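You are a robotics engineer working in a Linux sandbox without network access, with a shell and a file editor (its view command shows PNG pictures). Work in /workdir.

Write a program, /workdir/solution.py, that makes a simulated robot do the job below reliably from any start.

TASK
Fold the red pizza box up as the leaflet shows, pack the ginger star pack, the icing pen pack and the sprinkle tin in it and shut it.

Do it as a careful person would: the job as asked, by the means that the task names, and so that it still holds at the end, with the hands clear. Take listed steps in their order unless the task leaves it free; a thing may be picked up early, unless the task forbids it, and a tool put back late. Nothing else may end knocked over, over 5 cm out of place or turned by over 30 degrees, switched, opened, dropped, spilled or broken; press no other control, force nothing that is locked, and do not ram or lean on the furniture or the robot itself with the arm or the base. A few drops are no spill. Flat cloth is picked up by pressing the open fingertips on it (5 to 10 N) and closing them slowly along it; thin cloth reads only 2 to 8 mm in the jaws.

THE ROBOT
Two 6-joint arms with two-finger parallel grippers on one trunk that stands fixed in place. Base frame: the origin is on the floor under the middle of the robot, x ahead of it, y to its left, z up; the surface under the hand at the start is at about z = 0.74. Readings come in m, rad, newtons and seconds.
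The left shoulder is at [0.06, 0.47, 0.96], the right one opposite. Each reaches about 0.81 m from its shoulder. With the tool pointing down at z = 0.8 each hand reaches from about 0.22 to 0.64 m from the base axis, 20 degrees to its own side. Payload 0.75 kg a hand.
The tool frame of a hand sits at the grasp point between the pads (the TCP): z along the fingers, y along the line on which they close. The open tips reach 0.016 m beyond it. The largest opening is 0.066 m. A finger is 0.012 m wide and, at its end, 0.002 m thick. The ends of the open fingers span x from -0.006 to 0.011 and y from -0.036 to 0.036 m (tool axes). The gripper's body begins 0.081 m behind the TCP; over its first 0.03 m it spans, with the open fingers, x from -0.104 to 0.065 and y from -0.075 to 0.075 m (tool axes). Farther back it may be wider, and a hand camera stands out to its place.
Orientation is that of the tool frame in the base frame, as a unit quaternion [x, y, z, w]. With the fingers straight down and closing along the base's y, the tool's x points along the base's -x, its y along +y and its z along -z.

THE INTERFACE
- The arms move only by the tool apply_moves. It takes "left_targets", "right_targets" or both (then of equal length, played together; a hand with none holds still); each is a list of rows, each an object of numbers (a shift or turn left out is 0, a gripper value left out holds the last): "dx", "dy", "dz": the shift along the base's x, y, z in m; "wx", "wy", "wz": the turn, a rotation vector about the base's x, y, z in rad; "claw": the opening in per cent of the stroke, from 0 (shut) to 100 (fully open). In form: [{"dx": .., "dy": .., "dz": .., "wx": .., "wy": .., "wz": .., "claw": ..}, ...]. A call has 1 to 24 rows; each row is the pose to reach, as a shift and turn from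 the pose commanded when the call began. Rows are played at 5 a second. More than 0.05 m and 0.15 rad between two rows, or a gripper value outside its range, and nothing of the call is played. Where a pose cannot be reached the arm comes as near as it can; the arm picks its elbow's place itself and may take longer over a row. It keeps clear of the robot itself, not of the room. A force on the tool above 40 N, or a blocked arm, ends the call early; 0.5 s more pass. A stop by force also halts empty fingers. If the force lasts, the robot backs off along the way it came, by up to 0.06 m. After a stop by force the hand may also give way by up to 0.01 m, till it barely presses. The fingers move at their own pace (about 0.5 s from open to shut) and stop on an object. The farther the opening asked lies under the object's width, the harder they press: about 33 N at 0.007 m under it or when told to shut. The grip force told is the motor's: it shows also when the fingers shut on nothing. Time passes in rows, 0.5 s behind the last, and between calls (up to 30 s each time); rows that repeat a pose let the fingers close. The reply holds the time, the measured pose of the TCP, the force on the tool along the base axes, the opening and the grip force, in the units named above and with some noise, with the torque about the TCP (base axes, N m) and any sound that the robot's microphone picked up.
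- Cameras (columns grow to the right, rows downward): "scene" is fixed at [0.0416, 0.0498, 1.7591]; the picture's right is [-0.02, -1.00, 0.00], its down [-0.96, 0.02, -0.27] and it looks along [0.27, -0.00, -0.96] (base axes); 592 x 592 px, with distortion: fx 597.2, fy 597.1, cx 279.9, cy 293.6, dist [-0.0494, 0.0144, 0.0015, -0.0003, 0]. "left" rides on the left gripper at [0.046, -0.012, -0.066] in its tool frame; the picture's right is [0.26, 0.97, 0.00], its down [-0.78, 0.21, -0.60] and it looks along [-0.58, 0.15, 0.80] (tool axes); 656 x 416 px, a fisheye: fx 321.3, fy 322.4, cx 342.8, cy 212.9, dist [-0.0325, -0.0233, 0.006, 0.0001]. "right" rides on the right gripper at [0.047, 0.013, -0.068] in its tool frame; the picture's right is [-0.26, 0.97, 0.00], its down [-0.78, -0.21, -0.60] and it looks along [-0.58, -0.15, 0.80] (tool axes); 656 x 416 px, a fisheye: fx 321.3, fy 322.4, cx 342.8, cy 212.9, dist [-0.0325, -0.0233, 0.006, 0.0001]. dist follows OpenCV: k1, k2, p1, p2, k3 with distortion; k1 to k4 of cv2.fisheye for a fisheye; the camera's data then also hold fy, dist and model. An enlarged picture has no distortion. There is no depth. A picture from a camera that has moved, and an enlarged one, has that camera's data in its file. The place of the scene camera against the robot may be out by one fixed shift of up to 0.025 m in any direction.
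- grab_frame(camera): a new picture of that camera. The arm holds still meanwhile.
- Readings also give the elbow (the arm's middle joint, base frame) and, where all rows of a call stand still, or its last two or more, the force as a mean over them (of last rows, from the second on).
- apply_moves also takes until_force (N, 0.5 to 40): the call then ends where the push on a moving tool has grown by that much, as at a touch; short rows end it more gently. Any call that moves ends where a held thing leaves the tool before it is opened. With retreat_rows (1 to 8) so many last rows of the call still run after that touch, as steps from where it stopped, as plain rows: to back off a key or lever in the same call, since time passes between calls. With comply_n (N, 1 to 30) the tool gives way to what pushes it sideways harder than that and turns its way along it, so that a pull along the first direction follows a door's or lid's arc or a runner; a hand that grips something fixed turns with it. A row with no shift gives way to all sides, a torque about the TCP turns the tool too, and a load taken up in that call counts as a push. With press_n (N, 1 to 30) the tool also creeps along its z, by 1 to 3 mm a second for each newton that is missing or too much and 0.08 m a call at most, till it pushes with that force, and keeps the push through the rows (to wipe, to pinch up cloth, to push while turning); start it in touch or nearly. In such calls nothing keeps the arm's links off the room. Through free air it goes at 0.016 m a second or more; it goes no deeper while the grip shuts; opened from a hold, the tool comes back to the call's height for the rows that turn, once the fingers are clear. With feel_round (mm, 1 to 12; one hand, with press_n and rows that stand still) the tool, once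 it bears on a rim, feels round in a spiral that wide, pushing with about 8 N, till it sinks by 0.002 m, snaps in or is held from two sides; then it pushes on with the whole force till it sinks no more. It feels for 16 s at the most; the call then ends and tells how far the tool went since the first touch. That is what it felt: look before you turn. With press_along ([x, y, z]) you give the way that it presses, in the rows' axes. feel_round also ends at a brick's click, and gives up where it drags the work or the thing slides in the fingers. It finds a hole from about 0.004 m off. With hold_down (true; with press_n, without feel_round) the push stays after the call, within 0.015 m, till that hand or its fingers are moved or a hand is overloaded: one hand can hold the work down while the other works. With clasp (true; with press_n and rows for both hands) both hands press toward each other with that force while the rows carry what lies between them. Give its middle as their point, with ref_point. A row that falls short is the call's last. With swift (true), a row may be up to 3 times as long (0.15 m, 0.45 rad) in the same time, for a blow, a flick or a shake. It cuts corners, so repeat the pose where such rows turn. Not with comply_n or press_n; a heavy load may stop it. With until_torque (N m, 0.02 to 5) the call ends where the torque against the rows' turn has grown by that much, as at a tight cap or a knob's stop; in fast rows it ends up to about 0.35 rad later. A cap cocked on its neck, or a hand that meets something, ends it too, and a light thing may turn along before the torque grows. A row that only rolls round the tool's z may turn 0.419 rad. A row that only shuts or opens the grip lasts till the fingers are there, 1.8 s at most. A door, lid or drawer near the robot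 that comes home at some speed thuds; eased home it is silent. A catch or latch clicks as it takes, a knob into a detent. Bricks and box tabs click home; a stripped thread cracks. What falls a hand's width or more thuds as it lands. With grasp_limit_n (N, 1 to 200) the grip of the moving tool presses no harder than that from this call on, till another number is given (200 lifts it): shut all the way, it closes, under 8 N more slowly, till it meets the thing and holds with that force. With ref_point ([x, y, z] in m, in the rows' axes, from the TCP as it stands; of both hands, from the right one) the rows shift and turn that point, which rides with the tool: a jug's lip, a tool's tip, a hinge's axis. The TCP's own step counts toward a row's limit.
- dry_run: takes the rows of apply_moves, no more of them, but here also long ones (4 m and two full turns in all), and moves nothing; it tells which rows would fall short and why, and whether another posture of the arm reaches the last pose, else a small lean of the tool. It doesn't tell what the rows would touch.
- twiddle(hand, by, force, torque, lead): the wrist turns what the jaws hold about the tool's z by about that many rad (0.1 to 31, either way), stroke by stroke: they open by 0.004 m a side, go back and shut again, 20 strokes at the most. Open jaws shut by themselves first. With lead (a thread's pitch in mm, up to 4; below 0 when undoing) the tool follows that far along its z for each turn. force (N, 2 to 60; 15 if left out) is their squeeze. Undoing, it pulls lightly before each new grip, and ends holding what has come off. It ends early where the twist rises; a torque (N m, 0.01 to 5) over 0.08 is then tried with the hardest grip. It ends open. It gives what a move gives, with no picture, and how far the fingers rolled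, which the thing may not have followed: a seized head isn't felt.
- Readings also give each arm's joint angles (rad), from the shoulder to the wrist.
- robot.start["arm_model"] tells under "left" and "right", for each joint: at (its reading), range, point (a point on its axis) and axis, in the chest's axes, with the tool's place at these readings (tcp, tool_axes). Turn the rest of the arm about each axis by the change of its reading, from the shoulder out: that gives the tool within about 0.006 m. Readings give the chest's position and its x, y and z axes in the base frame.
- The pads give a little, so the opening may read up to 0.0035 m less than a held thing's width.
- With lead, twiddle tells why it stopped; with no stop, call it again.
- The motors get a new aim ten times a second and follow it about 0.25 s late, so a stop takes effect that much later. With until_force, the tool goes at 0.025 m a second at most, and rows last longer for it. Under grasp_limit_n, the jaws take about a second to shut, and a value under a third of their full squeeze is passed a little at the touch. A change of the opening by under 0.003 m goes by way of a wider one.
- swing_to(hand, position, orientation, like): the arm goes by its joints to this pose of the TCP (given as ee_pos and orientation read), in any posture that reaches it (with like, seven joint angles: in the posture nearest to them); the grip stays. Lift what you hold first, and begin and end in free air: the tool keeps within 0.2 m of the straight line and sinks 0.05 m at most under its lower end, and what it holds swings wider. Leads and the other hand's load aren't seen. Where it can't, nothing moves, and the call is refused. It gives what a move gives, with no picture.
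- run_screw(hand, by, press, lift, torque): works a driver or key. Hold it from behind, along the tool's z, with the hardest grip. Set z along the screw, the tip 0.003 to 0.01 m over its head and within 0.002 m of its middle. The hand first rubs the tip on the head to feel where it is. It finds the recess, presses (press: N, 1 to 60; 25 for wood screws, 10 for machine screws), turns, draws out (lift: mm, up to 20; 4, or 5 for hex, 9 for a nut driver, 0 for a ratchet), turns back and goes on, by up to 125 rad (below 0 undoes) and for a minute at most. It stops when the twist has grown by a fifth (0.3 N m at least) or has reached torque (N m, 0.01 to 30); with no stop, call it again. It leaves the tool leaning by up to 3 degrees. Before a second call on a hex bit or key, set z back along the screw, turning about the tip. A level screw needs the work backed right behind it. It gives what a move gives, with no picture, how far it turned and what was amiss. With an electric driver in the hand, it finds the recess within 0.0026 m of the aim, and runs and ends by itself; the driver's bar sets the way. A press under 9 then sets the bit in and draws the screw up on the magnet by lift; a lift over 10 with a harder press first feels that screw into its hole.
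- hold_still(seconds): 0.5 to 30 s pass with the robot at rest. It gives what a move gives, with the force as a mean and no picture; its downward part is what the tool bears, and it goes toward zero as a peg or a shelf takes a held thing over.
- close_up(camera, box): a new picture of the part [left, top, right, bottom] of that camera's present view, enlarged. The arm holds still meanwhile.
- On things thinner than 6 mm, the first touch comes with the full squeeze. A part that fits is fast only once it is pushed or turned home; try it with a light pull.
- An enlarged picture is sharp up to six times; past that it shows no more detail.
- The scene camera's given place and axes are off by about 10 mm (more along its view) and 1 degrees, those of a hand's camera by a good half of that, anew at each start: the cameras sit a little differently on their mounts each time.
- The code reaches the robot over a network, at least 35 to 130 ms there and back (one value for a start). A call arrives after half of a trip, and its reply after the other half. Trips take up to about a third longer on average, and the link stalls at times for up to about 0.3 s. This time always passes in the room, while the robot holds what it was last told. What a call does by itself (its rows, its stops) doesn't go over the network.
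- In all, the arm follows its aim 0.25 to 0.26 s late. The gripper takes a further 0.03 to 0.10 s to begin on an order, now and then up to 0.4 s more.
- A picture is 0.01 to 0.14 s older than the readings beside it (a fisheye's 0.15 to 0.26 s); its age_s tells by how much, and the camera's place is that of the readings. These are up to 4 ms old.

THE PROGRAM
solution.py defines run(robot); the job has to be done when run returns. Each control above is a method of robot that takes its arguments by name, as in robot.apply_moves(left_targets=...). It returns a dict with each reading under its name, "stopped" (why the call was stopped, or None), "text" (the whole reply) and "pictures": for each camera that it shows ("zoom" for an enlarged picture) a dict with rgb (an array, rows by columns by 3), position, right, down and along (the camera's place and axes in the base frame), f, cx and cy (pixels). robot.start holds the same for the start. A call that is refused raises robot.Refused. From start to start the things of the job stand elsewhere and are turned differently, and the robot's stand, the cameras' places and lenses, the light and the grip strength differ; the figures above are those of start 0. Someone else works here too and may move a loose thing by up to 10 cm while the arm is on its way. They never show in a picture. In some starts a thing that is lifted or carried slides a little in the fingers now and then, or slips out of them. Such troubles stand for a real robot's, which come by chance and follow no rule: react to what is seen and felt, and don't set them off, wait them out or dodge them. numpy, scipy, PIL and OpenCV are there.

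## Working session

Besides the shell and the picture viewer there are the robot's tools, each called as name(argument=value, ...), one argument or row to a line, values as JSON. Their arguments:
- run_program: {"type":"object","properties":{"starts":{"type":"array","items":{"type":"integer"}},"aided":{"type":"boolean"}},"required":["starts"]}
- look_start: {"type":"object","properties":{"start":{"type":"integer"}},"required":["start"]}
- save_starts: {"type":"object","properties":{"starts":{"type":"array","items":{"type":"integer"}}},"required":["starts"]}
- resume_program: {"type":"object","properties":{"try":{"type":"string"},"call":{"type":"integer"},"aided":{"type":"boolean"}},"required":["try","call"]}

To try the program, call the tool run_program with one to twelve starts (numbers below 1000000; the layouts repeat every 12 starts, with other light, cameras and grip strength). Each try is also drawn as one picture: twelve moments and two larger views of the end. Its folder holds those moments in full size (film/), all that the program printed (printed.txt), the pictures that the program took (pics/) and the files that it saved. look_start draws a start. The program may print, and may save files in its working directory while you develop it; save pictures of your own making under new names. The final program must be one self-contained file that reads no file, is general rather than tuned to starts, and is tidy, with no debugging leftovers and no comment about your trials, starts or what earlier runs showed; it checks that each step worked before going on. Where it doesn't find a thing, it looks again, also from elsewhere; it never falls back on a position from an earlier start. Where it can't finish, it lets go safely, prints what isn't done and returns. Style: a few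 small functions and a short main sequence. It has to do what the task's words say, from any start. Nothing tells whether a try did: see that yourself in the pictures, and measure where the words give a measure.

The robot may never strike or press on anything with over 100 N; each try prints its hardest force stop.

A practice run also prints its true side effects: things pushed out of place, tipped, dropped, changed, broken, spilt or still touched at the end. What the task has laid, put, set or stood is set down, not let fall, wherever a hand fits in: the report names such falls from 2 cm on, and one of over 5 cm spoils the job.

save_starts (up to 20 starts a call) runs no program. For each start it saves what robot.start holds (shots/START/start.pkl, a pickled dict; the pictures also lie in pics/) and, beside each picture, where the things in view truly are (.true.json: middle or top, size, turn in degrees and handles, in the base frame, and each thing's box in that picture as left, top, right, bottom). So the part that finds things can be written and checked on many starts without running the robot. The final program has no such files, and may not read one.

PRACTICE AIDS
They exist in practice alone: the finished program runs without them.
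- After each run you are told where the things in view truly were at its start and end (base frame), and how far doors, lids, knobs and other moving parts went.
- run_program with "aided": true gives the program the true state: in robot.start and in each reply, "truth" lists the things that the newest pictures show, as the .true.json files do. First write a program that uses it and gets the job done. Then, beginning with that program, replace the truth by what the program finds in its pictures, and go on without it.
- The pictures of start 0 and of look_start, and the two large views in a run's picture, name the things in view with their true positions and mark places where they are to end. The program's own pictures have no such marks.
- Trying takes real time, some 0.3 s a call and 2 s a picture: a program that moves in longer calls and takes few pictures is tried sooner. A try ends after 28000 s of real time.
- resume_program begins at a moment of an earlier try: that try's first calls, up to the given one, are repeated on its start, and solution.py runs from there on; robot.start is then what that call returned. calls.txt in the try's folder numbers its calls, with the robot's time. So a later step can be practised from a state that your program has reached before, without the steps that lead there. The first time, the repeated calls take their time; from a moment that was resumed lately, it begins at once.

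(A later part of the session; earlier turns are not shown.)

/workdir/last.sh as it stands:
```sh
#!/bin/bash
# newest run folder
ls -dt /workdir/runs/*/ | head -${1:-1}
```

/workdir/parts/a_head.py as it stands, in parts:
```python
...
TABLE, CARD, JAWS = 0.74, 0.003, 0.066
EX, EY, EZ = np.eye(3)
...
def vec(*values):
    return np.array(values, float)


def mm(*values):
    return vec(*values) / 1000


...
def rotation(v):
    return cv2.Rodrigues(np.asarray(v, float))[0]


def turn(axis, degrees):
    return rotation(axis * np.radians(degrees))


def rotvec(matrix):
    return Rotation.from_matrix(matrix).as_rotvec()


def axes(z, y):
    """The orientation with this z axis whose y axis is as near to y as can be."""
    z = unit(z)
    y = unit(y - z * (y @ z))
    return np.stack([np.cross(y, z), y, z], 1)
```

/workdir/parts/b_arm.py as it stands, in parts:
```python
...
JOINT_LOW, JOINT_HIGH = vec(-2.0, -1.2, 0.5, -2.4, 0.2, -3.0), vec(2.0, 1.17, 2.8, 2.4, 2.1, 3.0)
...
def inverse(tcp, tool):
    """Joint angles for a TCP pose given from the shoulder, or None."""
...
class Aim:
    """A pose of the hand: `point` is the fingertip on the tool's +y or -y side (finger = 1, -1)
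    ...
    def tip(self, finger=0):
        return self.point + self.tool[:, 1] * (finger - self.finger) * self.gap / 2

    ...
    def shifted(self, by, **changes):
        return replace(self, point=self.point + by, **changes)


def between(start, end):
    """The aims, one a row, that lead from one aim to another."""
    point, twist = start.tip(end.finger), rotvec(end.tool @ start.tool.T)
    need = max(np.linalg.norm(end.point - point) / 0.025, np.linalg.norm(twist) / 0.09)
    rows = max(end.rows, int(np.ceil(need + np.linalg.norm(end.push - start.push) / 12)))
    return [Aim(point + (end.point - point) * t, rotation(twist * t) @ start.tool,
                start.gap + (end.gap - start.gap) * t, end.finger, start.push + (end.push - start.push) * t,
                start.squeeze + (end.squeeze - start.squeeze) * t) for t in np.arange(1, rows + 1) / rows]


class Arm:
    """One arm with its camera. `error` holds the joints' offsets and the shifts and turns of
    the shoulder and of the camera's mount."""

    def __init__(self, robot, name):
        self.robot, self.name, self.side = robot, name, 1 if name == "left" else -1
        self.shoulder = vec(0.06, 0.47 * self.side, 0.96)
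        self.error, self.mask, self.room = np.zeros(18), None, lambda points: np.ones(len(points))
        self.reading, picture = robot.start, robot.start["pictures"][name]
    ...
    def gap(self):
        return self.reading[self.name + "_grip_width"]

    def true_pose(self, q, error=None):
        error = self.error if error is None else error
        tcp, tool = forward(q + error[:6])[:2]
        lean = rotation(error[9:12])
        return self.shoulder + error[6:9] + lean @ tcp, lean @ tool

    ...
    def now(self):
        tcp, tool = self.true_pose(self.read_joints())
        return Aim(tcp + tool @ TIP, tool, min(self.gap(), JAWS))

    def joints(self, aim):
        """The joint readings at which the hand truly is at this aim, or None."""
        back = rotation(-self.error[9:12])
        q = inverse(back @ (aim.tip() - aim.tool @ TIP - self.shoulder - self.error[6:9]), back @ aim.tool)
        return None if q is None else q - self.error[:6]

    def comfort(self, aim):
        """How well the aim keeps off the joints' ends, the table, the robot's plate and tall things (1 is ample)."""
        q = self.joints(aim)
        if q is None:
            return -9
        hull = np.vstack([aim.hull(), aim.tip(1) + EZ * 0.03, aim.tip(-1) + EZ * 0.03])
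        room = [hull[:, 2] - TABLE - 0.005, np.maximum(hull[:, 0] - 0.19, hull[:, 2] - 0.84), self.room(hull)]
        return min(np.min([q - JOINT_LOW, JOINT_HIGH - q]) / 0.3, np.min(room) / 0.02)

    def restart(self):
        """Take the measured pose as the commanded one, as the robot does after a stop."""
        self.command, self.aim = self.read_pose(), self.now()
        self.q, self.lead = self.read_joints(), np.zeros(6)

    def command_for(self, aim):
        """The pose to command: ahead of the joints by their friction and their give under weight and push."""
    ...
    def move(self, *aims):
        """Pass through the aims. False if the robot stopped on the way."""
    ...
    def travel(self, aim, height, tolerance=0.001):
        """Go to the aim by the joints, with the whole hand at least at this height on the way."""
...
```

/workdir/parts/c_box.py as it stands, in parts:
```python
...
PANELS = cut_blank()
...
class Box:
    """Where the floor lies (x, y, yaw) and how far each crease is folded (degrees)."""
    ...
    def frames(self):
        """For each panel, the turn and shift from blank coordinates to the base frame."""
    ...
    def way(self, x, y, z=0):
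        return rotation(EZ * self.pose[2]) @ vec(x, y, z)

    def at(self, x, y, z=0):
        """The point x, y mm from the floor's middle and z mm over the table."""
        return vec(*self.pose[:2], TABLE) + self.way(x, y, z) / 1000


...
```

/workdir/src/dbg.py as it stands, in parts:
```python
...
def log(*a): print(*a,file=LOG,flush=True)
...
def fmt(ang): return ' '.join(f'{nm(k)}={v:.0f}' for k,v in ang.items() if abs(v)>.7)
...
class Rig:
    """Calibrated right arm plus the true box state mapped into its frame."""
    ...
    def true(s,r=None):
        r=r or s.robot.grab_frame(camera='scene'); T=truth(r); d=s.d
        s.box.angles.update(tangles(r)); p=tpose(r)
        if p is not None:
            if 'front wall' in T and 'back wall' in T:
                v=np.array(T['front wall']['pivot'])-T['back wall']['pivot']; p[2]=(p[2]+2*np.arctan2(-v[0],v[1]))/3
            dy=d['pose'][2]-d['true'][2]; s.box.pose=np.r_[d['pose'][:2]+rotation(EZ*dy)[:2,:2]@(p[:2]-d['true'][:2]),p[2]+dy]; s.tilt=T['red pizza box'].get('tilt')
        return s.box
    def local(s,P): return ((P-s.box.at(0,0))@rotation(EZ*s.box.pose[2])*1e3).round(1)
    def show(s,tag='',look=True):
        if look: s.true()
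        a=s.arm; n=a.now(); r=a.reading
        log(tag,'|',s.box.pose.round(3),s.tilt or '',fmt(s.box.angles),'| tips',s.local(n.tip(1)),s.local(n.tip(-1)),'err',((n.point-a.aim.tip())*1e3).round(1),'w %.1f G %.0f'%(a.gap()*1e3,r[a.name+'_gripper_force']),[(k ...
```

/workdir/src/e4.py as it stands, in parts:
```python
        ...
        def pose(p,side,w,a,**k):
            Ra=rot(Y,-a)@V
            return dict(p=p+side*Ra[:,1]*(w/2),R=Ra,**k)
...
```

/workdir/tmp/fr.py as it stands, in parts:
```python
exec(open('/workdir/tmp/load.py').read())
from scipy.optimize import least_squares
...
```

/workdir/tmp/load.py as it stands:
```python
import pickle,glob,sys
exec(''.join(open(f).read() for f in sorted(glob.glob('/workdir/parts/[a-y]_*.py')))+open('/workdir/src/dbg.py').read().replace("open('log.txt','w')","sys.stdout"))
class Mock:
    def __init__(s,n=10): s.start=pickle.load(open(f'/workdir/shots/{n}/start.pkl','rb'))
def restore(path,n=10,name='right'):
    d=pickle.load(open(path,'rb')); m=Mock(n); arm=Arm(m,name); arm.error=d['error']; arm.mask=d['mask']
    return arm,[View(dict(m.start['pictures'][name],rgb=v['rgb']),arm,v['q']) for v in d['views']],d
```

```bash
cd /workdir && cat $(./last.sh)/log.txt
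```

```text
dragged | [ 0.386 -0.167  0.026]   | tips [ -41.3 -145.    24.1] [  24.3 -140.    23.8] err [-2.4 -1.2 -0.1] w 65.8 G 0 
--- a0 -3 F 20 w 57 P 0
press x 385.7  | i 71.1 3.4 o 136.8 -0.2 w 65.8 G 0 f [ 3.  3. 19.]
close x 386.7  | i 74.0 2.6 o 133.7 0.2 w 59.7 G 6 f [ 9.  5. 10.]
-1.5 x 385.7 side+=2 | i 74.8 2.7 o 134.7 1.9 w 59.9 G 7 f [10.  6. 11.]
0 x 385.7 side+=4 | i 74.7 2.6 o 134.6 3.1 w 59.9 G 7 f [10.  6. 11.]
2 x 385.7 side+=6 | i 74.5 2.7 o 134.0 5.0 w 59.5 G 6 f [ 9.  5. 11.]
5 x 384.7 side+=9 | i 75.0 2.8 o 134.0 8.4 w 59.3 G 6 f [ 8.  4. 11.]
10 x 383.7 side+=14 | i 75.4 3.0 o 133.5 13.0 w 59.0 G 6 f [ 9.  3. 11.]
--- a0 -3 F 30 w 57 P 0
press x 382.7  | i 72.1 2.8 o 137.5 -0.7 w 65.5 G 0 f [ 3.  1. 27.]
close x 383.7  | i 74.8 2.0 o 134.0 -0.5 w 59.2 G 6 f [ 4.  1. 30.]
-1.5 x 383.7 side+=2 | i 74.8 2.2 o 134.0 1.1 w 59.2 G 5 f [ 7.  4. 20.]
0 x 383.7 side+=4 | i 74.8 2.4 o 133.5 2.9 w 58.7 G 5 f [ 8.  4. 20.]
2 x 383.7 side+=6 | i 75.0 2.3 o 133.6 4.7 w 58.7 G 5 f [ 8.  3. 19.]
5 x 383.7 side+=10 | i 75.1 2.4 o 133.6 7.9 w 58.8 G 4 f [ 9.  5. 20.]
10 x 383.7 side+=15 | i 74.9 2.4 o 132.5 12.6 w 58.5 G 4 f [10.  5. 18.]
--- a0 -3 F 20 w 57 P 6
press x 381.7 side+=1 | i 74.3 2.8 o 140.1 -0.3 w 65.8 G 0 f [-0. -1. 19.]
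close x 384.7 side+=1 | i 74.9 2.5 o 134.3 -0.2 w 59.5 G 4 f [ 2. -2. 17.]
-1.5 x 381.7 side+=2 | i 75.1 2.6 o 134.2 0.8 w 59.1 G 4 f [12.  4. 12.]
0 x 381.7 side+=4 | i 74.9 2.6 o 133.9 2.4 w 59.0 G 4 f [10.  3. 13.]
2 x 381.7 side+=5 | i 75.0 2.8 o 134.0 4.1 w 59.0 G 4 f [ 9.  2. 13.]
5 x 380.7 side+=9 | i 75.5 2.8 o 134.4 7.4 w 59.1 G 4 f [ 9.  2. 14.]
10 x 379.7 side+=13 | i 75.4 2.9 o 133.2 12.3 w 58.6 G 3 f [10.  2. 15.]
--- a0 -3 F 30 w 55 P 8
press x 379.7 side+=1 | i 70.6 2.8 o 135.8 -0.7 w 65.3 G 0 f [-0. -2. 33.]
close x 379.7 side+=1 | i 73.5 2.2 o 133.7 -0.2 w 60.3 G 14 f [16.  4. 24.]
-1.5 x 377.7 side+=2 | i 73.9 2.4 o 134.4 0.4 w 60.5 G 14 f [16.  5. 24.]
0 x 377.7 side+=4 | i 73.3 2.3 o 133.8 2.0 w 60.5 G 14 f [14.  5. 25.]
2 x 376.7 side+=6 | i 73.8 2.3 o 134.1 3.9 w 60.4 G 14 f [16.  4. 23.]
5 x 376.7 side+=9 | i 73.5 2.3 o 133.5 6.8 w 60.2 G 13 f [16.  4. 25.]
10 x 376.7 side+=15 | i 73.3 2.4 o 132.3 12.1 w 59.8 G 12 f [15.  3. 25.]
```

```bash
cd /workdir
python3 - <<'E'
import re
s=open('parts/b_arm.py').read()
old=s[s.index("def between(start, end):"):s.index("class Arm:")]
new='''def between(start, end):
    """The aims, one a row, that lead from one aim to another. The jaws go in steps of over 3 mm."""
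    point, twist = start.tip(end.finger), rotvec(end.tool @ start.tool.T)
    need = max(np.linalg.norm(end.point - point) / 0.025, np.linalg.norm(twist) / 0.09)
    rows = max(end.rows, int(np.ceil(need + np.linalg.norm(end.push - start.push) / 12)))
    steps = max(int(abs(end.gap - end.squeeze - start.gap + start.squeeze) / 0.0033), 1)
    times = np.arange(1, rows + 1) / rows
    return [Aim(point + (end.point - point) * t, rotation(twist * t) @ start.tool,
                start.gap + (end.gap - start.gap) * jaws, end.finger, start.push + (end.push - start.push) * t,
                start.squeeze + (end.squeeze - start.squeeze) * jaws)
            for t, jaws in zip(times, np.round(times * steps) / steps)]


'''
s=s.replace(old,new)
s=s.replace('''    def true_pose(self''','''    def grip(self):
        return self.reading[self.name + "_gripper_force"]

    def true_pose(self''',1)
open('parts/b_arm.py','w').write(s)
E
cat >> src/dbg.py <<'E'
    def brief(g,tag,ax=0):
        arm=g.arm; g.true(); n=arm.now(); f=arm.aim.finger or 1; i,o=g.local(n.tip(f)),g.local(n.tip(-f)); r=arm.reading
        log(tag,'| %.0f %.0f %.1f'%(*g.box.pose[:2]*1e3,np.degrees(g.box.pose[2])),g.tilt or '',fmt(g.box.angles),'| i %.1f %.1f %.1f o %.1f %.1f %.1f'%(*i,*o),'w %.1f G %.1f'%(arm.gap()*1e3,arm.grip()),r['stopped'] or '',[(k,r[k]) for k in r if 'hand' in k or 'sound' in k or 'heard' in k] or '')
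E
cat > src/x5.py <<'E'
class Crease:
    def __init__(s,arm,box,name,along=0):
        p=PANELS[name]; spin,shift=box.frames()[p.parent]
        s.out=spin@np.cross(EZ,p.axis); s.origin=shift+spin@(p.pivot+np.abs(p.axis)*along/1e3)+EZ*CARD/2
        best=[]
        for s.finger in(1,-1): best.append(min(arm.comfort(s.aim(.007,a,.06)) for a in(0,25,50)))
        s.finger=1 if best[0]>best[1] else -1; log('comfort',np.round(best,2))
    def aim(s,back,lean,gap,push=0,squeeze=0,rows=1,pull=0):
        a=np.radians(lean); u=np.cos(a)*s.out+np.sin(a)*EZ
        return Aim(s.origin-s.out*back,axes(np.sin(a)*s.out-np.cos(a)*EZ,-s.finger*u),gap,s.finger,-EZ*push-s.out*pull,squeeze,rows)
    def back(s,arm): return (s.origin-arm.now().tip(s.finger))@s.out
def gap_for(L,th,a,b):
    th,a=np.radians(th),np.radians(a)
    x,z=L*np.cos(th)+.0015*np.sin(th)+b,L*np.sin(th)-.0015*np.cos(th)-.0015
    return x*np.cos(a)+z*np.sin(a)-.09*(z*np.cos(a)-x*np.sin(a))
def run(robot):
    g=Rig(robot,'10'); arm=g.arm
    box=g.true(); a=Aim(box.at(0,-110,10),axes(-EZ,box.way(-1,0))); arm.travel(a,TABLE+.05)
    a=a.shifted(-EZ*.006,push=-EZ*10); arm.move(a); arm.move(a.shifted(vec(-.02,-.15,0),rows=16)); arm.move(arm.aim.shifted(EZ*.02,push=EZ*0)); g.show('dragged')
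    for s in (1,-1):
        c=Crease(arm,g.true(),('side',s)); L=.0532; b=JAWS-L-.003; F=25
        arm.travel(c.aim(b,-3,JAWS).shifted(EZ*.008),TABLE+.07)
        down=c.aim(b,-3,JAWS,0,0,3); down=replace(down,point=down.tip(),finger=0)
        arm.move(down,replace(down,push=-EZ*F)); g.brief('press')
        b=c.back(arm)
        arm.move(c.aim(b,-3,.061,F,.006,4,4)); g.brief('close')
        for a in (3,20,35,50):
            arm.move(c.aim(b,a,.061,F,.006,4,4)); g.brief(a)
        arm.move(c.aim(b,50,JAWS,15,0,2)); g.brief('open')
        arm.move(c.aim(b,4,JAWS,15,0,2)); g.brief('upright')
        for th,a in((60,4),(75,4),(90,10),(104,24)):
            arm.move(c.aim(b,a,gap_for(L,th,a,b),15,0,4)); g.brief((th,a))
        arm.move(c.aim(b,10,.04,15,0,4)); g.brief('release')
        arm.move(c.aim(b,24,gap_for(L,104,24,b),15,0,4)); g.brief('again'); robot.hold_still(seconds=10); g.brief('held 10s')
        arm.move(c.aim(b,10,.04,15,0,4)); g.brief('release')
        arm.move(c.aim(b,0,.04,0,0,4)); arm.move(arm.aim.shifted(EZ*.07)); robot.hold_still(seconds=10); g.brief('10 s later')
E
./mk.sh src/x5.py
```

```text
(no output)
```

run_program(
  starts=[10],
  aided=true,
)

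```text
start 10: the program ran to its end; ended at 132 s after 94 calls; force stops 1, the hardest at 40 N; side effects: none; picture: runs/025_start10/film.png
truly, at the start (base frame, m): red pizza box middle [0.398, -0.049, 0.741], turned -174.0 degrees; ginger star pack middle [0.539, 0.25, 0.753], turned 175.0 degrees; red pizza box inside top [0.398, -0.05, 0.743], turned -174.0 degrees; icing pen pack middle [0.408, 0.267, 0.75], turned -91.0 degrees; sprinkle tin middle [0.32, 0.227, 0.753], turned 15.0 degrees; red pizza box right side middle [0.291, -0.06, 0.741], turned to -0.0 degrees (shut 90.0, open 0.0); red pizza box front wall middle [0.387, 0.064, 0.741], turned to -0.0 degrees (shut 90.0, open 0.0); red pizza box right front ear middle [0.279, 0.052, 0.741], turned to -0.0 degrees (shut 90.0, open 0.0); red pizza box back wall middle [0.41, -0.161, 0.741], turned to -0.0 degrees (shut 90.0, open 0.0); red pizza box right back ear middle [0.302, -0.172, 0.741], turned to 0.0 degrees (shut 90.0, open 0.0); red pizza box wall top middle [0.384, 0.094, 0.741], turned to -0.0 degrees (shut 90.0, open 0.0); red pizza box left side middle [0.506, -0.038, 0.741], turned to -0.0 degrees (shut 90.0, open 0.0); red pizza box inner wall middle [0.381, 0.123, 0.741], turned to -0.0 degrees (shut 90.0, open 0.0); red pizza box left front ear middle [0.494, 0.074, 0.741], turned to -0.0 degrees (shut 90.0, open 0.0); red pizza box left back ear middle [0.517, -0.15, 0.741], turned to 0.0 degrees (shut 90.0, open 0.0); red pizza box lid middle [0.421, -0.269, 0.741], turned to 0.0 degrees (shut 90.0, open 0.0)
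truly, at the end (base frame, m): red pizza box middle [0.373, -0.162, 0.741], turned -177.0 degrees; ginger star pack middle [0.539, 0.25, 0.753], turned 175.0 degrees; red pizza box inside top [0.373, -0.163, 0.743], turned -177.0 degrees; icing pen pack middle [0.408, 0.267, 0.75], turned -91.0 degrees; sprinkle tin middle [0.32, 0.227, 0.753], turned 15.0 degrees; red pizza box right side middle [0.265, -0.168, 0.741], turned to -0.0 degrees (shut 90.0, open 0.0); red pizza box right back ear middle [0.272, -0.28, 0.742], turned to 0.5 degrees (shut 90.0, open 0.0); red pizza box right front ear middle [0.259, -0.056, 0.742], turned to 0.9 degrees (shut 90.0, open 0.0); red pizza box back wall middle [0.38, -0.275, 0.741], turned to -0.0 degrees (shut 90.0, open 0.0); red pizza box front wall middle [0.367, -0.049, 0.742], turned to 0.1 degrees (shut 90.0, open 0.0); red pizza box wall top middle [0.365, -0.019, 0.742], turned to -0.0 degrees (shut 90.0, open 0.0); red pizza box inner wall middle [0.363, 0.011, 0.742], turned to -0.1 degrees (shut 90.0, open 0.0); red pizza box right lid wing middle [0.289, -0.392, 0.742], turned to 0.2 degrees (shut 90.0, open 0.0); red pizza box left side middle [0.481, -0.155, 0.747], turned to 12.4 degrees (shut 90.0, open 0.0); red pizza box lid middle [0.386, -0.383, 0.741], turned to -0.0 degrees (shut 90.0, open 0.0); red pizza box left back ear middle [0.487, -0.268, 0.747], turned to 0.0 degrees (shut 90.0, open 0.0)
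truly, parts that move: red pizza box right side turns from 90 (shut) to 0 (open) degrees: -0 at the start, -0 to 0.1 on the way, -0 at the end; red pizza box front wall turns from 90 (shut) to 0 (open) degrees: -0 at the start, -0 to 1 on the way, 0.1 at the end; red pizza box right front ear turns from 90 (shut) to 0 (open) degrees: -0 at the start, -0 to 0.9 on the way, 0.9 at the end; red pizza box back wall turns from 90 (shut) to 0 (open) degrees: -0 at the start, -0 to 0.3 on the way, -0 at the end; red pizza box right back ear turns from 90 (shut) to 0 (open) degrees: 0 at the start, 0 to 0.5 on the way, 0.5 at the end; red pizza box wall top turns from 90 (shut) to 0 (open) degrees: -0 at the start, -0 to -0 on the way, -0 at the end; red pizza box left side turns from 90 (shut) to 0 (open) degrees: -0 at the start, -0 to 33.6 on the way, 12.4 at the end; red pizza box inner wall turns from 90 (shut) to 0 (open) degrees: -0 at the start, -0.1 to -0 on the way, -0.1 at the end
```

```bash
cd /workdir && cat $(./last.sh)/log.txt
```

```text
dragged | [ 0.381 -0.156  0.078]   | tips [ -42.9 -152.3   25. ] [  23.1 -150.4   25.3] err [-0.6  0.9  1.1] w 66.0 G 0 
comfort [0.9 0.9]
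press | 381 -156 4.5   | i 136.4 0.5 -0.4 o 71.5 0.4 2.3 w 65.0 G 0.1  
close | 382 -155 3.9   | i 70.8 -0.3 2.6 o 133.6 0.3 0.2 w 62.8 G 18.8  
3 | 380 -156 3.7  side+=7 | i 71.3 0.5 2.7 o 134.2 1.0 6.1 w 63.0 G 18.1  
20 | 378 -155 2.9  side+=26 | i 72.9 0.3 3.1 o 129.4 0.2 23.0 w 59.9 G 11.2  
35 | 378 -155 2.7  side+=12 | i 118.4 1.1 30.1 o 73.5 1.2 3.3 w 52.3 G 0.1  [('right hand out of reach, approached as far as the arm can', 'row 4 (row 4: joint 6 at its end (1 is at the shoulder); short by 0.003 m and 0.052 rad)')]
50 | 377 -155 2.7  side+=12 | i 118.9 1.3 30.4 o 74.0 1.1 3.5 w 52.3 G 0.1  [('right hand out of reach, approached as far as the arm can', 'row 1 (row 1: joint 6 at its end (1 is at the shoulder); short by 0.009 m and 0.052 rad)')]
open | 377 -155 2.7  side+=12 | i 118.6 1.1 30.7 o 73.4 0.9 3.6 w 52.7 G 0.1  [('right hand out of reach, approached as far as the arm can', 'row 1 (row 1: joint 6 at its end (1 is at the shoulder); short by 0.01 m and 0.07 rad)')]
upright | 374 -156 3.2  side+=12 | i 73.1 0.6 2.5 o 137.8 2.9 7.0 w 64.9 G 0.0  
(60, 4) | 360 -160 3.2  front=1 side+=14 | i 87.6 1.2 3.9 o 133.0 2.3 7.5 w 45.5 G 19.8  
(75, 4) | 356 -162 2.9  front=1 side+=14 | i 87.4 2.3 4.0 o 132.3 3.5 7.6 w 45.0 G 23.8  
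(90, 10) | 353 -161 2.5  front=1 side+=20 | i 87.7 1.4 4.6 o 131.9 2.5 12.7 w 45.0 G 24.0  
(104, 24) | 353 -161 2.5  front=1 side+=34 | i 87.0 1.5 5.8 o 128.1 2.6 24.1 w 45.0 G 24.1  
release | 353 -161 2.5  front=1 side+=18 | i 88.1 1.5 4.2 o 132.7 2.8 11.2 w 45.2 G 13.2  
again | 353 -161 2.5  front=1 side+=33 | i 87.5 2.0 5.6 o 128.6 3.3 23.9 w 45.0 G 23.6  
held 10s | 353 -161 2.7  front=1 side+=34 | i 87.5 1.7 5.6 o 128.6 2.8 23.9 w 45.0 G 23.6  
release | 353 -161 2.7  front=1 side+=18 | i 88.3 2.2 4.1 o 132.9 3.3 11.1 w 45.2 G 13.0  
10 s later | 346 -165 3.2  side+=12 | i 91.6 -0.3 60.2 o 131.6 1.1 58.9 w 40.0 G 0.1  
comfort [-0.49 -0.51]
press | 346 -165 3.2  side+=12 | i -87.5 -2.9 55.5 o -153.2 -4.3 53.8 w 65.7 G 0.0  [('right hand out of reach, approached as far as the arm can', "row 1 (row 1: the arm would meet the robot's body; short by 0.014 m and 0.017 rad)")]
close | 346 -165 3.2  side+=12 | i -90.2 -3.2 55.0 o -152.7 -4.6 53.5 w 62.5 G 0.0  [('right hand out of reach, approached as far as the arm can', "row 1 (row 1: the arm would meet the robot's body; short by 0.013 m and 0.0 rad)")]
3 | 346 -165 3.2  side+=12 | i -89.5 -1.8 39.1 o -148.0 -2.5 39.0 w 58.5 G 0.1  [('right hand out of reach, approached as far as the arm can', "row 2 (row 2: the arm would meet the robot's body; short by 0.005 m and 0.0 rad)")]
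20 | 346 -165 3.2  side+=12 | i -86.0 -6.4 3.1 o -135.2 -6.3 20.3 w 52.1 G 0.1  
35 | 346 -165 3.2  side+=12 | i -85.9 -6.3 3.4 o -127.9 -6.4 31.5 w 50.5 G 0.2  
50 | 346 -165 3.5  side+=12 | i -84.8 -5.1 3.8 o -117.9 -5.3 40.8 w 49.6 G 0.0  
open | 346 -165 3.5  side+=12 | i -84.4 -4.1 4.8 o -119.6 -4.3 44.9 w 53.4 G 0.0 stopped in row 2 (right hand): the force on the tool passed its limit at 40 N (the readings are from after the stop); the commanded pose is now the measured one [('stopped in row 2 (right hand)', 'the force on the tool passed its limit at 40 N (the readings are from after the stop); the commanded pose is now the measured one')]
upright | 346 -165 3.5  side+=12 | i -87.3 -4.3 3.1 o -152.7 -4.3 11.9 w 66.0 G 0.1  [('right hand out of reach, approached as far as the arm can', "row 10 (row 10: the arm would meet the robot's body; short by 0.004 m and 0.052 rad)")]
(60, 4) | 347 -164 2.9  side+=12 | i -97.0 -3.4 2.9 o -117.9 -3.7 4.5 w 21.0 G 0.0  
(75, 4) | 346 -164 3.5  side+=12 | i -97.9 -2.2 2.9 o -105.0 -2.3 3.4 w 7.1 G 0.1  
(90, 10) | 348 -163 3.1  side+=12 | i -98.3 -2.9 2.8 o -98.5 -2.9 2.8 w 0.2 G 18.8  
(104, 24) | 350 -163 2.9  side+=12 | i -99.3 -2.5 2.9 o -99.5 -2.5 3.0 w 0.2 G 19.4  
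release | 356 -164 3.1  side+=12 | i -100.8 -2.6 3.2 o -140.7 -2.7 10.1 w 40.5 G 0.4  
again | 362 -162 2.7  side+=12 | i -111.4 -3.7 3.0 o -111.4 -3.7 3.0 w 0.0 G 17.9  
held 10s | 363 -161 2.7  side+=12 | i -112.5 -4.6 3.0 o -112.5 -4.6 3.0 w 0.0 G 17.9  
release | 368 -162 2.9  ear-+=1 side+=12 | i -112.6 -3.8 3.3 o -151.5 -4.3 10.0 w 39.5 G 0.1  
10 s later | 367 -162 2.9  ear-+=1 side+=12 | i -110.1 0.2 79.8 o -149.7 -0.1 79.2 w 39.6 G 0.1  
```

```bash
cd /workdir && python3 - <<'E'
s=open('parts/b_arm.py').read()
old=s[s.index("    def comfort(self, aim):"):s.index("    def restart(self):")]
new='''    def comfort(self, *aims):
        """How well a way keeps off the joints' ends, the table, the robot's plate and tall things (1 is ample)."""
        worst = np.inf
        for aim in aims[:1] + tuple(step for start, end in zip(aims, aims[1:]) for step in between(start, end)):
            q = self.joints(aim)
            if q is None:
                return -9
            hull = np.vstack([aim.hull(), aim.tip(1) + EZ * 0.03, aim.tip(-1) + EZ * 0.03])
            room = [hull[:, 2] - TABLE - 0.005, np.maximum(hull[:, 0] - 0.19, hull[:, 2] - 0.84), self.room(hull)]
            worst = min(worst, np.min([q - JOINT_LOW, JOINT_HIGH - q]) / 0.3, np.min(room) / 0.02)
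        return worst

'''
s=s.replace(old,new); open('parts/b_arm.py','w').write(s)
s=open('src/x5.py').read()
s=s.replace("best.append(min(arm.comfort(s.aim(.007,a,.06)) for a in(0,25,50)))","best.append(arm.comfort(s.aim(.007,-3,.06),s.aim(.007,50,.06)))")
open('src/x5.py','w').write(s)
E
cat > tmp/ws.py <<'E'
exec(open('/workdir/tmp/load.py').read())
src=open('/workdir/src/x5.py').read(); exec(src[:src.index('def run')].replace("; log('comfort',np.round(best,2))","; s.best=max(best)"))
arm=Arm(Mock(),'right')
names=[('side',1),('side',-1),'front','inner',('wing',1),('wing',-1),'flap']
for yaw in (-30,-15,0,15):
  print('yaw',yaw)
  for y in(-.05,-.12,-.19,-.26):
    print(' y',y,' | '.join('x%.2f '%x+''.join(str(int(np.clip(Crease(arm,Box(vec(x,y,np.radians(yaw))),n).best*10,0,9))) for n in names) for x in(.36,.39,.42,.45,.48)))
E
python3 tmp/ws.py
```

```text
yaw -30
 y -0.05 x0.36 7000700 | x0.39 5300530 | x0.42 0000100 | x0.45 0000005 | x0.48 0000007
 y -0.12 x0.36 9000900 | x0.39 9800980 | x0.42 7600750 | x0.45 3300434 | x0.48 0000006
 y -0.19 x0.36 9000900 | x0.39 9910990 | x0.42 9920990 | x0.45 8700874 | x0.48 4400546
 y -0.26 x0.36 9011900 | x0.39 9933990 | x0.42 9942990 | x0.45 9950995 | x0.48 8730877
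yaw -15
 y -0.05 x0.36 4000404 | x0.39 0100006 | x0.42 0000008 | x0.45 0000009 | x0.48 0000009
 y -0.12 x0.36 9030903 | x0.39 7600765 | x0.42 3400447 | x0.45 0100019 | x0.48 0000009
 y -0.19 x0.36 9043904 | x0.39 9660986 | x0.42 8860988 | x0.45 5620569 | x0.48 0300139
 y -0.26 x0.36 8065806 | x0.39 9677988 | x0.42 9995999 | x0.45 9991999 | x0.48 5660569
yaw 0
 y -0.05 x0.36 0000009 | x0.39 0000009 | x0.42 0000009 | x0.45 0000009 | x0.48 0000008
 y -0.12 x0.36 7050809 | x0.39 4630559 | x0.42 0300029 | x0.45 0000009 | x0.48 0000009
 y -0.19 x0.36 8097809 | x0.39 8694889 | x0.42 6781779 | x0.45 2550349 | x0.48 0120019
 y -0.26 x0.36 4099409 | x0.39 4699489 | x0.42 4999499 | x0.45 4896489 | x0.48 3583359
yaw 15
 y -0.05 x0.36 0000009 | x0.39 0000009 | x0.42 0000009 | x0.45 0000007 | x0.48 0000005
 y -0.12 x0.36 5081609 | x0.39 1460249 | x0.42 0130019 | x0.45 0000009 | x0.48 0000008
 y -0.19 x0.36 3099309 | x0.39 3698389 | x0.42 2696269 | x0.45 0484139 | x0.48 0060009
 y -0.26 x0.36 0099009 | x0.39 0699079 | x0.42 0899099 | x0.45 0799079 | x0.48 0498049
```

```bash
cd /workdir && python3 - <<'E'
s=open('src/x5.py').read()
head=s[:s.index('def run')]
open('src/fold0.py','w').write(head)
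open('src/x6.py','w').write(head+'''
def run(robot):
    g=Rig(robot,'10'); arm=g.arm
    for Y,F,d,dyaw,lean in((-200,20,(0,-.06),0,0),(-200,8,(0,-.06),0,0),(-200,15,(.04,0),0,0),(-200,15,(0,0),-15,0),(0,15,(0,-.05),0,0),(0,15,(.02,0),0,0)):
        box=g.true(); a=Aim(box.at(0,Y,10),axes(-EZ,box.way(-1,0))); arm.travel(a,TABLE+.02)
        a=a.shifted(-EZ*.007,push=-EZ*F); arm.move(a); g.brief(('down',Y,F,d,dyaw))
        arm.move(a.shifted(vec(*d,0),rows=10,tool=turn(EZ,dyaw)@a.tool)); g.brief('  moved'); arm.move(arm.aim.shifted(EZ*.02,push=EZ*0,rows=1))
    box=g.true(); log(box.pose)
    for s in (1,-1):
        c=Crease(arm,g.true(),('side',s)); L=.0532; b=JAWS-L-.003; F=22
        arm.travel(c.aim(b,-3,JAWS).shifted(EZ*.008),TABLE+.07)
        down=c.aim(b,-3,JAWS,0,0,3); down=replace(down,point=down.tip(),finger=0)
        arm.move(down,replace(down,push=-EZ*F)); g.brief('press')
        b=c.back(arm)
        arm.move(c.aim(b,-3,.061,F,.006,4,4)); g.brief('close')
        for a in (3,20,35,50):
            if not arm.move(c.aim(b,a,.061,F,.006,4,4)): return g.brief('stop')
            g.brief(a)
        arm.move(c.aim(b,50,JAWS,15,0,2)); g.brief('open')
        arm.move(c.aim(b,4,JAWS,15,0,2)); g.brief('upright')
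        for th,a in((60,4),(75,4),(90,10),(104,24)):
            arm.move(c.aim(b,a,gap_for(L,th,a,b),15,0,4)); g.brief((th,a))
        arm.move(c.aim(b,10,.05,15,0,4)); g.brief('release')
        arm.move(c.aim(b,24,gap_for(L,104,24,b),15,0,4)); g.brief('again'); robot.hold_still(seconds=10); g.brief('held 10s')
        arm.move(c.aim(b,10,.05,15,0,4)); g.brief('release')
        arm.move(c.aim(b,40,gap_for(L,120,40,b),15,0,4)); g.brief('120')
        arm.move(c.aim(b,10,.04,15,0,4)); g.brief('release')
        arm.move(c.aim(b,0,.04,0,0,4)); arm.move(arm.aim.shifted(EZ*.07)); robot.hold_still(seconds=10); g.brief('10 s later')
''')
E
./mk.sh src/x6.py
```

```text
(no output)
```

run_program(
  starts=[10],
  aided=true,
)

```text
start 10: the program ran to its end; ended at 187 s after 162 calls; force stops 1, the hardest at 40 N; side effects: none; picture: runs/026_start10/film.png
truly, at the start (base frame, m): red pizza box middle [0.398, -0.049, 0.741], turned -174.0 degrees; ginger star pack middle [0.539, 0.25, 0.753], turned 175.0 degrees; red pizza box inside top [0.398, -0.05, 0.743], turned -174.0 degrees; icing pen pack middle [0.408, 0.267, 0.75], turned -91.0 degrees; sprinkle tin middle [0.32, 0.227, 0.753], turned 15.0 degrees; red pizza box right side middle [0.291, -0.06, 0.741], turned to -0.0 degrees (shut 90.0, open 0.0); red pizza box front wall middle [0.387, 0.064, 0.741], turned to -0.0 degrees (shut 90.0, open 0.0); red pizza box right front ear middle [0.279, 0.052, 0.741], turned to -0.0 degrees (shut 90.0, open 0.0); red pizza box back wall middle [0.41, -0.161, 0.741], turned to -0.0 degrees (shut 90.0, open 0.0); red pizza box right back ear middle [0.302, -0.172, 0.741], turned to 0.0 degrees (shut 90.0, open 0.0); red pizza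 box wall top middle [0.384, 0.094, 0.741], turned to -0.0 degrees (shut 90.0, open 0.0); red pizza box left side middle [0.506, -0.038, 0.741], turned to -0.0 degrees (shut 90.0, open 0.0); red pizza box inner wall middle [0.381, 0.123, 0.741], turned to -0.0 degrees (shut 90.0, open 0.0); red pizza box left front ear middle [0.494, 0.074, 0.741], turned to -0.0 degrees (shut 90.0, open 0.0); red pizza box left back ear middle [0.517, -0.15, 0.741], turned to 0.0 degrees (shut 90.0, open 0.0); red pizza box lid middle [0.421, -0.269, 0.741], turned to 0.0 degrees (shut 90.0, open 0.0)
truly, at the end (base frame, m): red pizza box middle [0.435, -0.176, 0.741], turned -175.0 degrees; ginger star pack middle [0.539, 0.25, 0.753], turned 175.0 degrees; red pizza box inside top [0.435, -0.177, 0.743], turned -175.0 degrees; icing pen pack middle [0.408, 0.267, 0.75], turned -91.0 degrees; sprinkle tin middle [0.32, 0.227, 0.753], turned 15.0 degrees; red pizza box right side middle [0.328, -0.186, 0.749], turned to 16.7 degrees (shut 90.0, open 0.0); red pizza box right back ear middle [0.339, -0.298, 0.749], turned to 0.2 degrees (shut 90.0, open 0.0); red pizza box right front ear middle [0.318, -0.074, 0.749], turned to 0.2 degrees (shut 90.0, open 0.0); red pizza box back wall middle [0.446, -0.288, 0.742], turned to 0.0 degrees (shut 90.0, open 0.0); red pizza box front wall middle [0.424, -0.063, 0.742], turned to 0.9 degrees (shut 90.0, open 0.0); red pizza box wall top middle [0.421, -0.033, 0.742], turned to -0.2 degrees (shut 90.0, open 0.0); red pizza box inner wall middle [0.419, -0.004, 0.743], turned to -0.1 degrees (shut 90.0, open 0.0); red pizza box left side middle [0.542, -0.165, 0.746], turned to 10.1 degrees (shut 90.0, open 0.0); red pizza box right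 lid wing middle [0.359, -0.408, 0.742], turned to 1.0 degrees (shut 90.0, open 0.0); red pizza box left back ear middle [0.553, -0.277, 0.746], turned to 0.2 degrees (shut 90.0, open 0.0); red pizza box lid middle [0.456, -0.396, 0.742], turned to -0.0 degrees (shut 90.0, open 0.0)
truly, parts that move: red pizza box right side turns from 90 (shut) to 0 (open) degrees: -0 at the start, -0 to 48 on the way, 16.7 at the end; red pizza box front wall turns from 90 (shut) to 0 (open) degrees: -0 at the start, -0 to 1.2 on the way, 0.9 at the end; red pizza box right front ear turns from 90 (shut) to 0 (open) degrees: -0 at the start, -0 to 0.5 on the way, 0.2 at the end; red pizza box back wall turns from 90 (shut) to 0 (open) degrees: -0 at the start, -0.1 to 2.3 on the way, 0 at the end; red pizza box right back ear turns from 90 (shut) to 0 (open) degrees: 0 at the start, 0 to 0.3 on the way, 0.2 at the end; red pizza box wall top turns from 90 (shut) to 0 (open) degrees: -0 at the start, -0.2 to -0 on the way, -0.2 at the end; red pizza box left side turns from 90 (shut) to 0 (open) degrees: -0 at the start, -0 to 25.6 on the way, 10.1 at the end; red pizza box inner wall turns from 90 (shut) to 0 (open) degrees: -0 at the start, -0.1 to -0 on the way, -0.1 at the end
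```

```bash
cd /workdir && cat $(./last.sh)/log.txt | cut -c1-220
```

```text
('down', -200, 20, (0, -0.06), 0) | 392 -49 5.7   | i -34.1 -200.5 2.2 o 30.9 -200.6 2.1 w 65.0 G 0.1  
  moved | 389 -92 5.9  wing-=1 | i -36.2 -205.6 2.3 o 29.8 -204.2 2.4 w 66.0 G 0.2  
('down', -200, 8, (0, -0.06), 0) | 389 -98 5.7  wing-=1 | i -34.2 -201.0 2.7 o 30.6 -201.2 2.3 w 64.8 G 0.0  
  moved | 389 -140 5.7  wing-=1 | i -36.6 -213.6 2.5 o 29.4 -213.4 2.9 w 66.1 G 0.1  
('down', -200, 15, (0.04, 0), 0) | 389 -141 5.7  wing-=1 | i -33.8 -201.2 2.5 o 30.8 -201.5 2.2 w 64.6 G 0.1  
  moved | 420 -137 6.7  wing-=1 wing+=1 | i -33.1 -201.4 2.8 o 30.7 -201.9 2.0 w 63.8 G 0.0  
('down', -200, 15, (0, 0), -15) | 420 -138 6.7  wing-=1 wing+=1 | i -34.1 -200.1 2.5 o 31.0 -200.4 2.2 w 65.1 G 0.0  
  moved | 420 -138 6.7  wing-=1 wing+=1 | i -32.1 -185.8 2.3 o 31.6 -201.5 2.3 w 65.6 G 0.1  
('down', 0, 15, (0, -0.05), 0) | 420 -138 6.7  wing-=1 wing+=1 | i -33.2 -1.0 3.0 o 31.8 -1.0 2.7 w 65.0 G 0.1  
  moved | 414 -173 7.9  wing-=1 wing+=1 | i -35.1 -3.4 2.8 o 30.9 -3.4 2.9 w 66.1 G 0.2  
('down', 0, 15, (0.02, 0), 0) | 415 -179 7.7  wing-=1 wing+=1 | i -34.0 -1.3 3.1 o 31.1 -1.1 2.7 w 65.1 G 0.1  
  moved | 428 -173 7.9  wing-=1 wing+=1 | i -32.9 -2.3 3.0 o 31.2 -1.6 2.3 w 64.1 G 0.1  
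[ 0.4297 -0.1745  0.1338]
comfort [ 0.31 -0.01]
press | 430 -174 7.7  wing-=1 wing+=1 | i 72.5 1.3 2.8 o 137.6 0.8 -0.3 w 65.2 G 0.0  
close | 431 -174 7.7  wing-=1 wing+=1 | i 74.1 1.5 2.6 o 134.5 1.0 0.2 w 60.4 G 11.3  
3 | 430 -174 7.4  side+=6 wing-=1 wing+=1 | i 73.8 1.5 2.7 o 134.0 0.9 5.5 w 60.3 G 11.5  
20 | 428 -173 6.7  side+=26 wing-=1 wing+=1 | i 74.3 0.8 3.3 o 130.0 0.2 22.8 w 59.0 G 8.6  
35 | 428 -173 6.5  side+=12 wing-=1 wing+=1 | i 74.3 1.5 3.8 o 117.9 0.2 33.2 w 52.6 G 0.1  
50 | 428 -173 6.5  side+=12 wing-=1 wing+=1 | i 73.8 2.5 3.9 o 107.9 1.0 42.2 w 51.3 G 0.0  
open | 428 -173 6.5  side+=12 wing-=1 wing+=1 | i 73.8 1.7 4.4 o 115.1 0.9 52.8 w 63.6 G 0.2  
upright | 428 -173 6.5  side+=12 wing-=1 wing+=1 | i 73.8 2.8 2.7 o 139.2 4.4 7.4 w 65.6 G 0.0  
(60, 4) | 413 -179 6.7  side+=15 wing-=1 wing+=1 | i 92.8 3.9 5.5 o 133.5 4.0 9.0 w 40.9 G 11.9  
(75, 4) | 406 -182 6.9  front=1 side+=16 wing-=1 wing+=1 | i 101.0 4.6 8.1 o 132.6 4.5 11.0 w 31.7 G 20.7  
(90, 10) | 403 -182 6.5  front=1 side+=22 wing-=1 wing+=1 | i 100.7 4.4 10.0 o 131.6 4.2 16.0 w 31.5 G 20.6  
(104, 24) | 400 -183 5.9 4 back=1 side+=4 wing-=1 wing+=1 | i 103.0 4.2 3.4 o 115.1 4.2 8.7 w 13.2 G 0.1  
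release | 397 -184 6.7 4 front=1 back=1 side+=4 wing-=1 wing+=1 | i 103.7 4.0 2.5 o 154.2 4.6 10.7 w 51.2 G 1.5  
again | 405 -180 5.7 4 back=1 side+=4 wing-=1 wing+=1 | i 102.5 4.2 3.4 o 113.8 4.3 8.4 w 12.3 G 0.0  
held 10s | 404 -180 5.7 4 back=1 side+=4 wing-=1 wing+=1 | i 103.5 4.1 3.4 o 114.8 4.2 8.4 w 12.3 G 0.0  
release | 399 -182 6.7 4 front=1 back=1 side+=4 wing-=1 wing+=1 | i 103.1 3.6 2.7 o 152.5 4.1 11.2 w 50.1 G 0.3  
120 | 403 -180 5.7 4 front=1 back=1 side+=4 wing-=1 wing+=2 | i 102.8 5.5 4.0 o 111.1 5.4 10.8 w 10.8 G 0.1  
release | 402 -181 6.1 4 front=1 back=1 side+=4 wing-=1 wing+=2 | i 102.0 5.8 2.8 o 141.0 6.8 9.6 w 39.5 G 0.0  
10 s later | 403 -180 5.9  side+=10 wing-=1 wing+=2 | i 99.5 5.0 67.9 o 139.4 6.1 67.4 w 40.0 G 0.2  
comfort [0.81 0.78]
press | 403 -180 5.9  side+=10 wing-=1 wing+=2 | i -71.4 0.3 3.1 o -136.6 0.7 -0.4 w 65.3 G 0.0  
close | 402 -180 6.1  side+=10 wing-=1 wing+=2 | i -74.3 -0.3 2.3 o -134.0 0.5 -0.2 w 59.8 G 11.9  
3 | 402 -180 6.1  side-=7 side+=10 wing-=1 wing+=2 | i -74.5 0.0 2.4 o -133.6 0.6 5.9 w 59.2 G 11.1  
20 | 403 -179 6.7  side-=26 side+=10 wing-=1 wing+=2 | i -75.0 -0.2 2.9 o -129.8 0.5 22.4 w 58.2 G 8.3  
35 | 403 -179 6.9  side-=42 side+=10 wing-=1 wing+=2 | i -74.7 0.1 3.4 o -121.8 0.8 35.5 w 56.9 G 4.4  
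50 | 411 -179 5.9  side-=24 side+=10 wing-=1 wing+=2 | i -83.1 -1.5 4.0 o -115.6 -1.7 41.8 w 49.9 G 0.1  
open | 413 -179 6.1  side-=24 side+=10 wing-=1 wing+=2 | i -83.2 0.1 5.5 o -119.9 -0.1 48.9 w 56.8 G 0.2 stopped in row 2 (right hand): the force on the tool passed its limit at 40 N (the readings are from after the stop
upright | 413 -179 6.2  side-=24 side+=10 wing-=1 wing+=2 | i -81.6 -2.3 3.0 o -147.5 -1.9 7.4 w 66.1 G 0.0  
(60, 4) | 416 -175 6.9  side-=26 side+=10 wing-=1 wing+=2 | i -86.0 -1.4 4.7 o -129.1 -1.4 7.7 w 43.2 G 12.1  
(75, 4) | 425 -172 6.7  side-=29 front=1 side+=10 wing-=1 wing+=2 | i -91.4 -1.6 7.7 o -127.7 -1.8 10.3 w 36.4 G 24.2  
(90, 10) | 429 -171 6.7  side-=34 front=1 side+=10 wing-=1 wing+=2 | i -91.0 -0.9 8.6 o -126.9 -1.0 14.5 w 36.4 G 23.9  
(104, 24) | 429 -170 6.7  side-=48 front=1 side+=10 wing-=1 wing+=2 | i -88.5 -1.8 10.5 o -122.2 -1.9 24.7 w 36.5 G 23.6  
release | 423 -175 6.9  side-=15 side+=10 wing-=1 wing+=2 | i -88.8 -3.1 4.7 o -137.8 -2.7 12.5 w 49.6 G 0.6  
again | 432 -168 6.9  side-=29 side+=10 wing-=1 wing+=2 | i -93.0 -3.5 8.7 o -128.3 -3.5 23.7 w 38.3 G 23.5  
held 10s | 434 -168 7.4  side-=29 side+=10 wing-=1 wing+=2 | i -95.2 -3.3 8.7 o -130.4 -3.0 23.7 w 38.3 G 23.5  
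release | 426 -173 7.5 1 side-=11 side+=10 wing-=1 wing+=2 | i -92.1 -3.8 4.7 o -141.6 -2.7 12.8 w 50.2 G 0.6  
120 | 424 -173 6.5 8 side-=8 front=1 back=2 side+=10 wing-=1 wing+=2 | i -96.2 -3.3 4.1 o -105.0 -3.4 11.3 w 11.4 G 0.1  
release | 429 -175 4.9 4 side-=7 front=1 back=1 side+=10 wing-=1 wing+=2 | i -96.6 -3.3 3.9 o -136.5 -4.4 10.6 w 40.5 G 0.5  
10 s later | 429 -176 4.9  side-=17 front=1 side+=10 wing-=1 wing+=2 | i -92.9 -0.9 79.9 o -133.3 -1.7 79.1 w 40.4 G 0.0  
```

```bash
cd /workdir && cat > tmp/q.py <<'E'
exec(open('/workdir/tmp/load.py').read())
exec(open('/workdir/src/fold0.py').read())
arm=Arm(Mock(),'right'); arm.error=pickle.load(open('/workdir/tmp/rig_10.pkl','rb'))['error']
for n in (('side',1),('side',-1)):
    c=Crease(arm,Box(vec(.43,-.174,.13)),n)
    for a in(-3,10,20,25,30,35,50):
        A=c.aim(.007,a,.061,22,.006,4,4); arm.q=arm.joints(A); p,t=arm.command_for(A)
        q=inverse(p-arm.shoulder,t)
        print(a,arm.q.round(2),'cmd-q',((q-arm.q)*1e3).round())
E
python3 tmp/q.py; grep -n "" runs/026_start10/calls.txt | sed -n '58,72p' | cut -c1-260
```

```text
comfort [ 0.3  -0.01]
-3 [ 0.58  1.08  0.8   0.03  1.27 -1.1 ] cmd-q [10. 26. 19.  3. -1.  1.]
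10 [ 0.62  0.89  1.17 -0.1   0.89 -1.  ] cmd-q [10. 28. 22. 17. 11.  4.]
20 [ 0.65  0.79  1.39 -0.27  0.64 -0.83] cmd-q [10. 29. 24. 27. 18.  7.]
25 [ 0.67  0.76  1.48 -0.41  0.53 -0.68] cmd-q [10. 30. 24. 32. 19.  9.]
30 [ 0.69  0.73  1.56 -0.62  0.44 -0.48] cmd-q [10. 30. 25. 36. 16. 11.]
35 [ 0.71  0.71  1.63 -0.9   0.38 -0.19] cmd-q [10. 30. 26. 40.  7. 13.]
50 [ 0.78  0.71  1.8  -1.83  0.46  0.77] cmd-q [ 10.  31.  26.  46. -36.  14.]
comfort [0.54 0.5 ]
-3 [ 0.83  0.5   1.99 -0.05  0.58  2.34] cmd-q [-10.  17.   8.   0.   1.   0.]
10 [0.75 0.57 1.82 0.14 0.87 2.13] cmd-q [-10.  16.   6. -14. -12.  -1.]
20 [0.7  0.65 1.67 0.21 1.09 2.05] cmd-q [-10.  14.   4. -24. -23.  -1.]
25 [0.68 0.7  1.59 0.24 1.2  2.03] cmd-q [-10.  14.   4. -29. -28.  -1.]
30 [0.66 0.76 1.51 0.27 1.31 2.01] cmd-q [-10.  13.   3. -33. -32.  -1.]
35 [0.64 0.81 1.42 0.29 1.42 2.  ] cmd-q [-10.  12.   2. -37. -37.  -1.]
50 [0.6  1.01 1.15 0.37 1.76 2.  ] cmd-q [-10.  10.  -1. -47. -48.  -1.]
58:58 53.5 s apply_moves
59:59 54.3 s apply_moves
60:60 55.1 s apply_moves
61:61 56.1 s apply_moves
62:62 56.1 s grab_frame
63:63 58.7 s apply_moves
64:64 58.8 s grab_frame
65:65 60.0 s apply_moves
66:66 60.0 s grab_frame
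67:67 60.1 s grab_frame
68:68 62.3 s apply_moves
69:69 63.5 s apply_moves
70:70 64.3 s apply_moves
71:71 65.0 s apply_moves
72:72 65.8 s apply_moves
```

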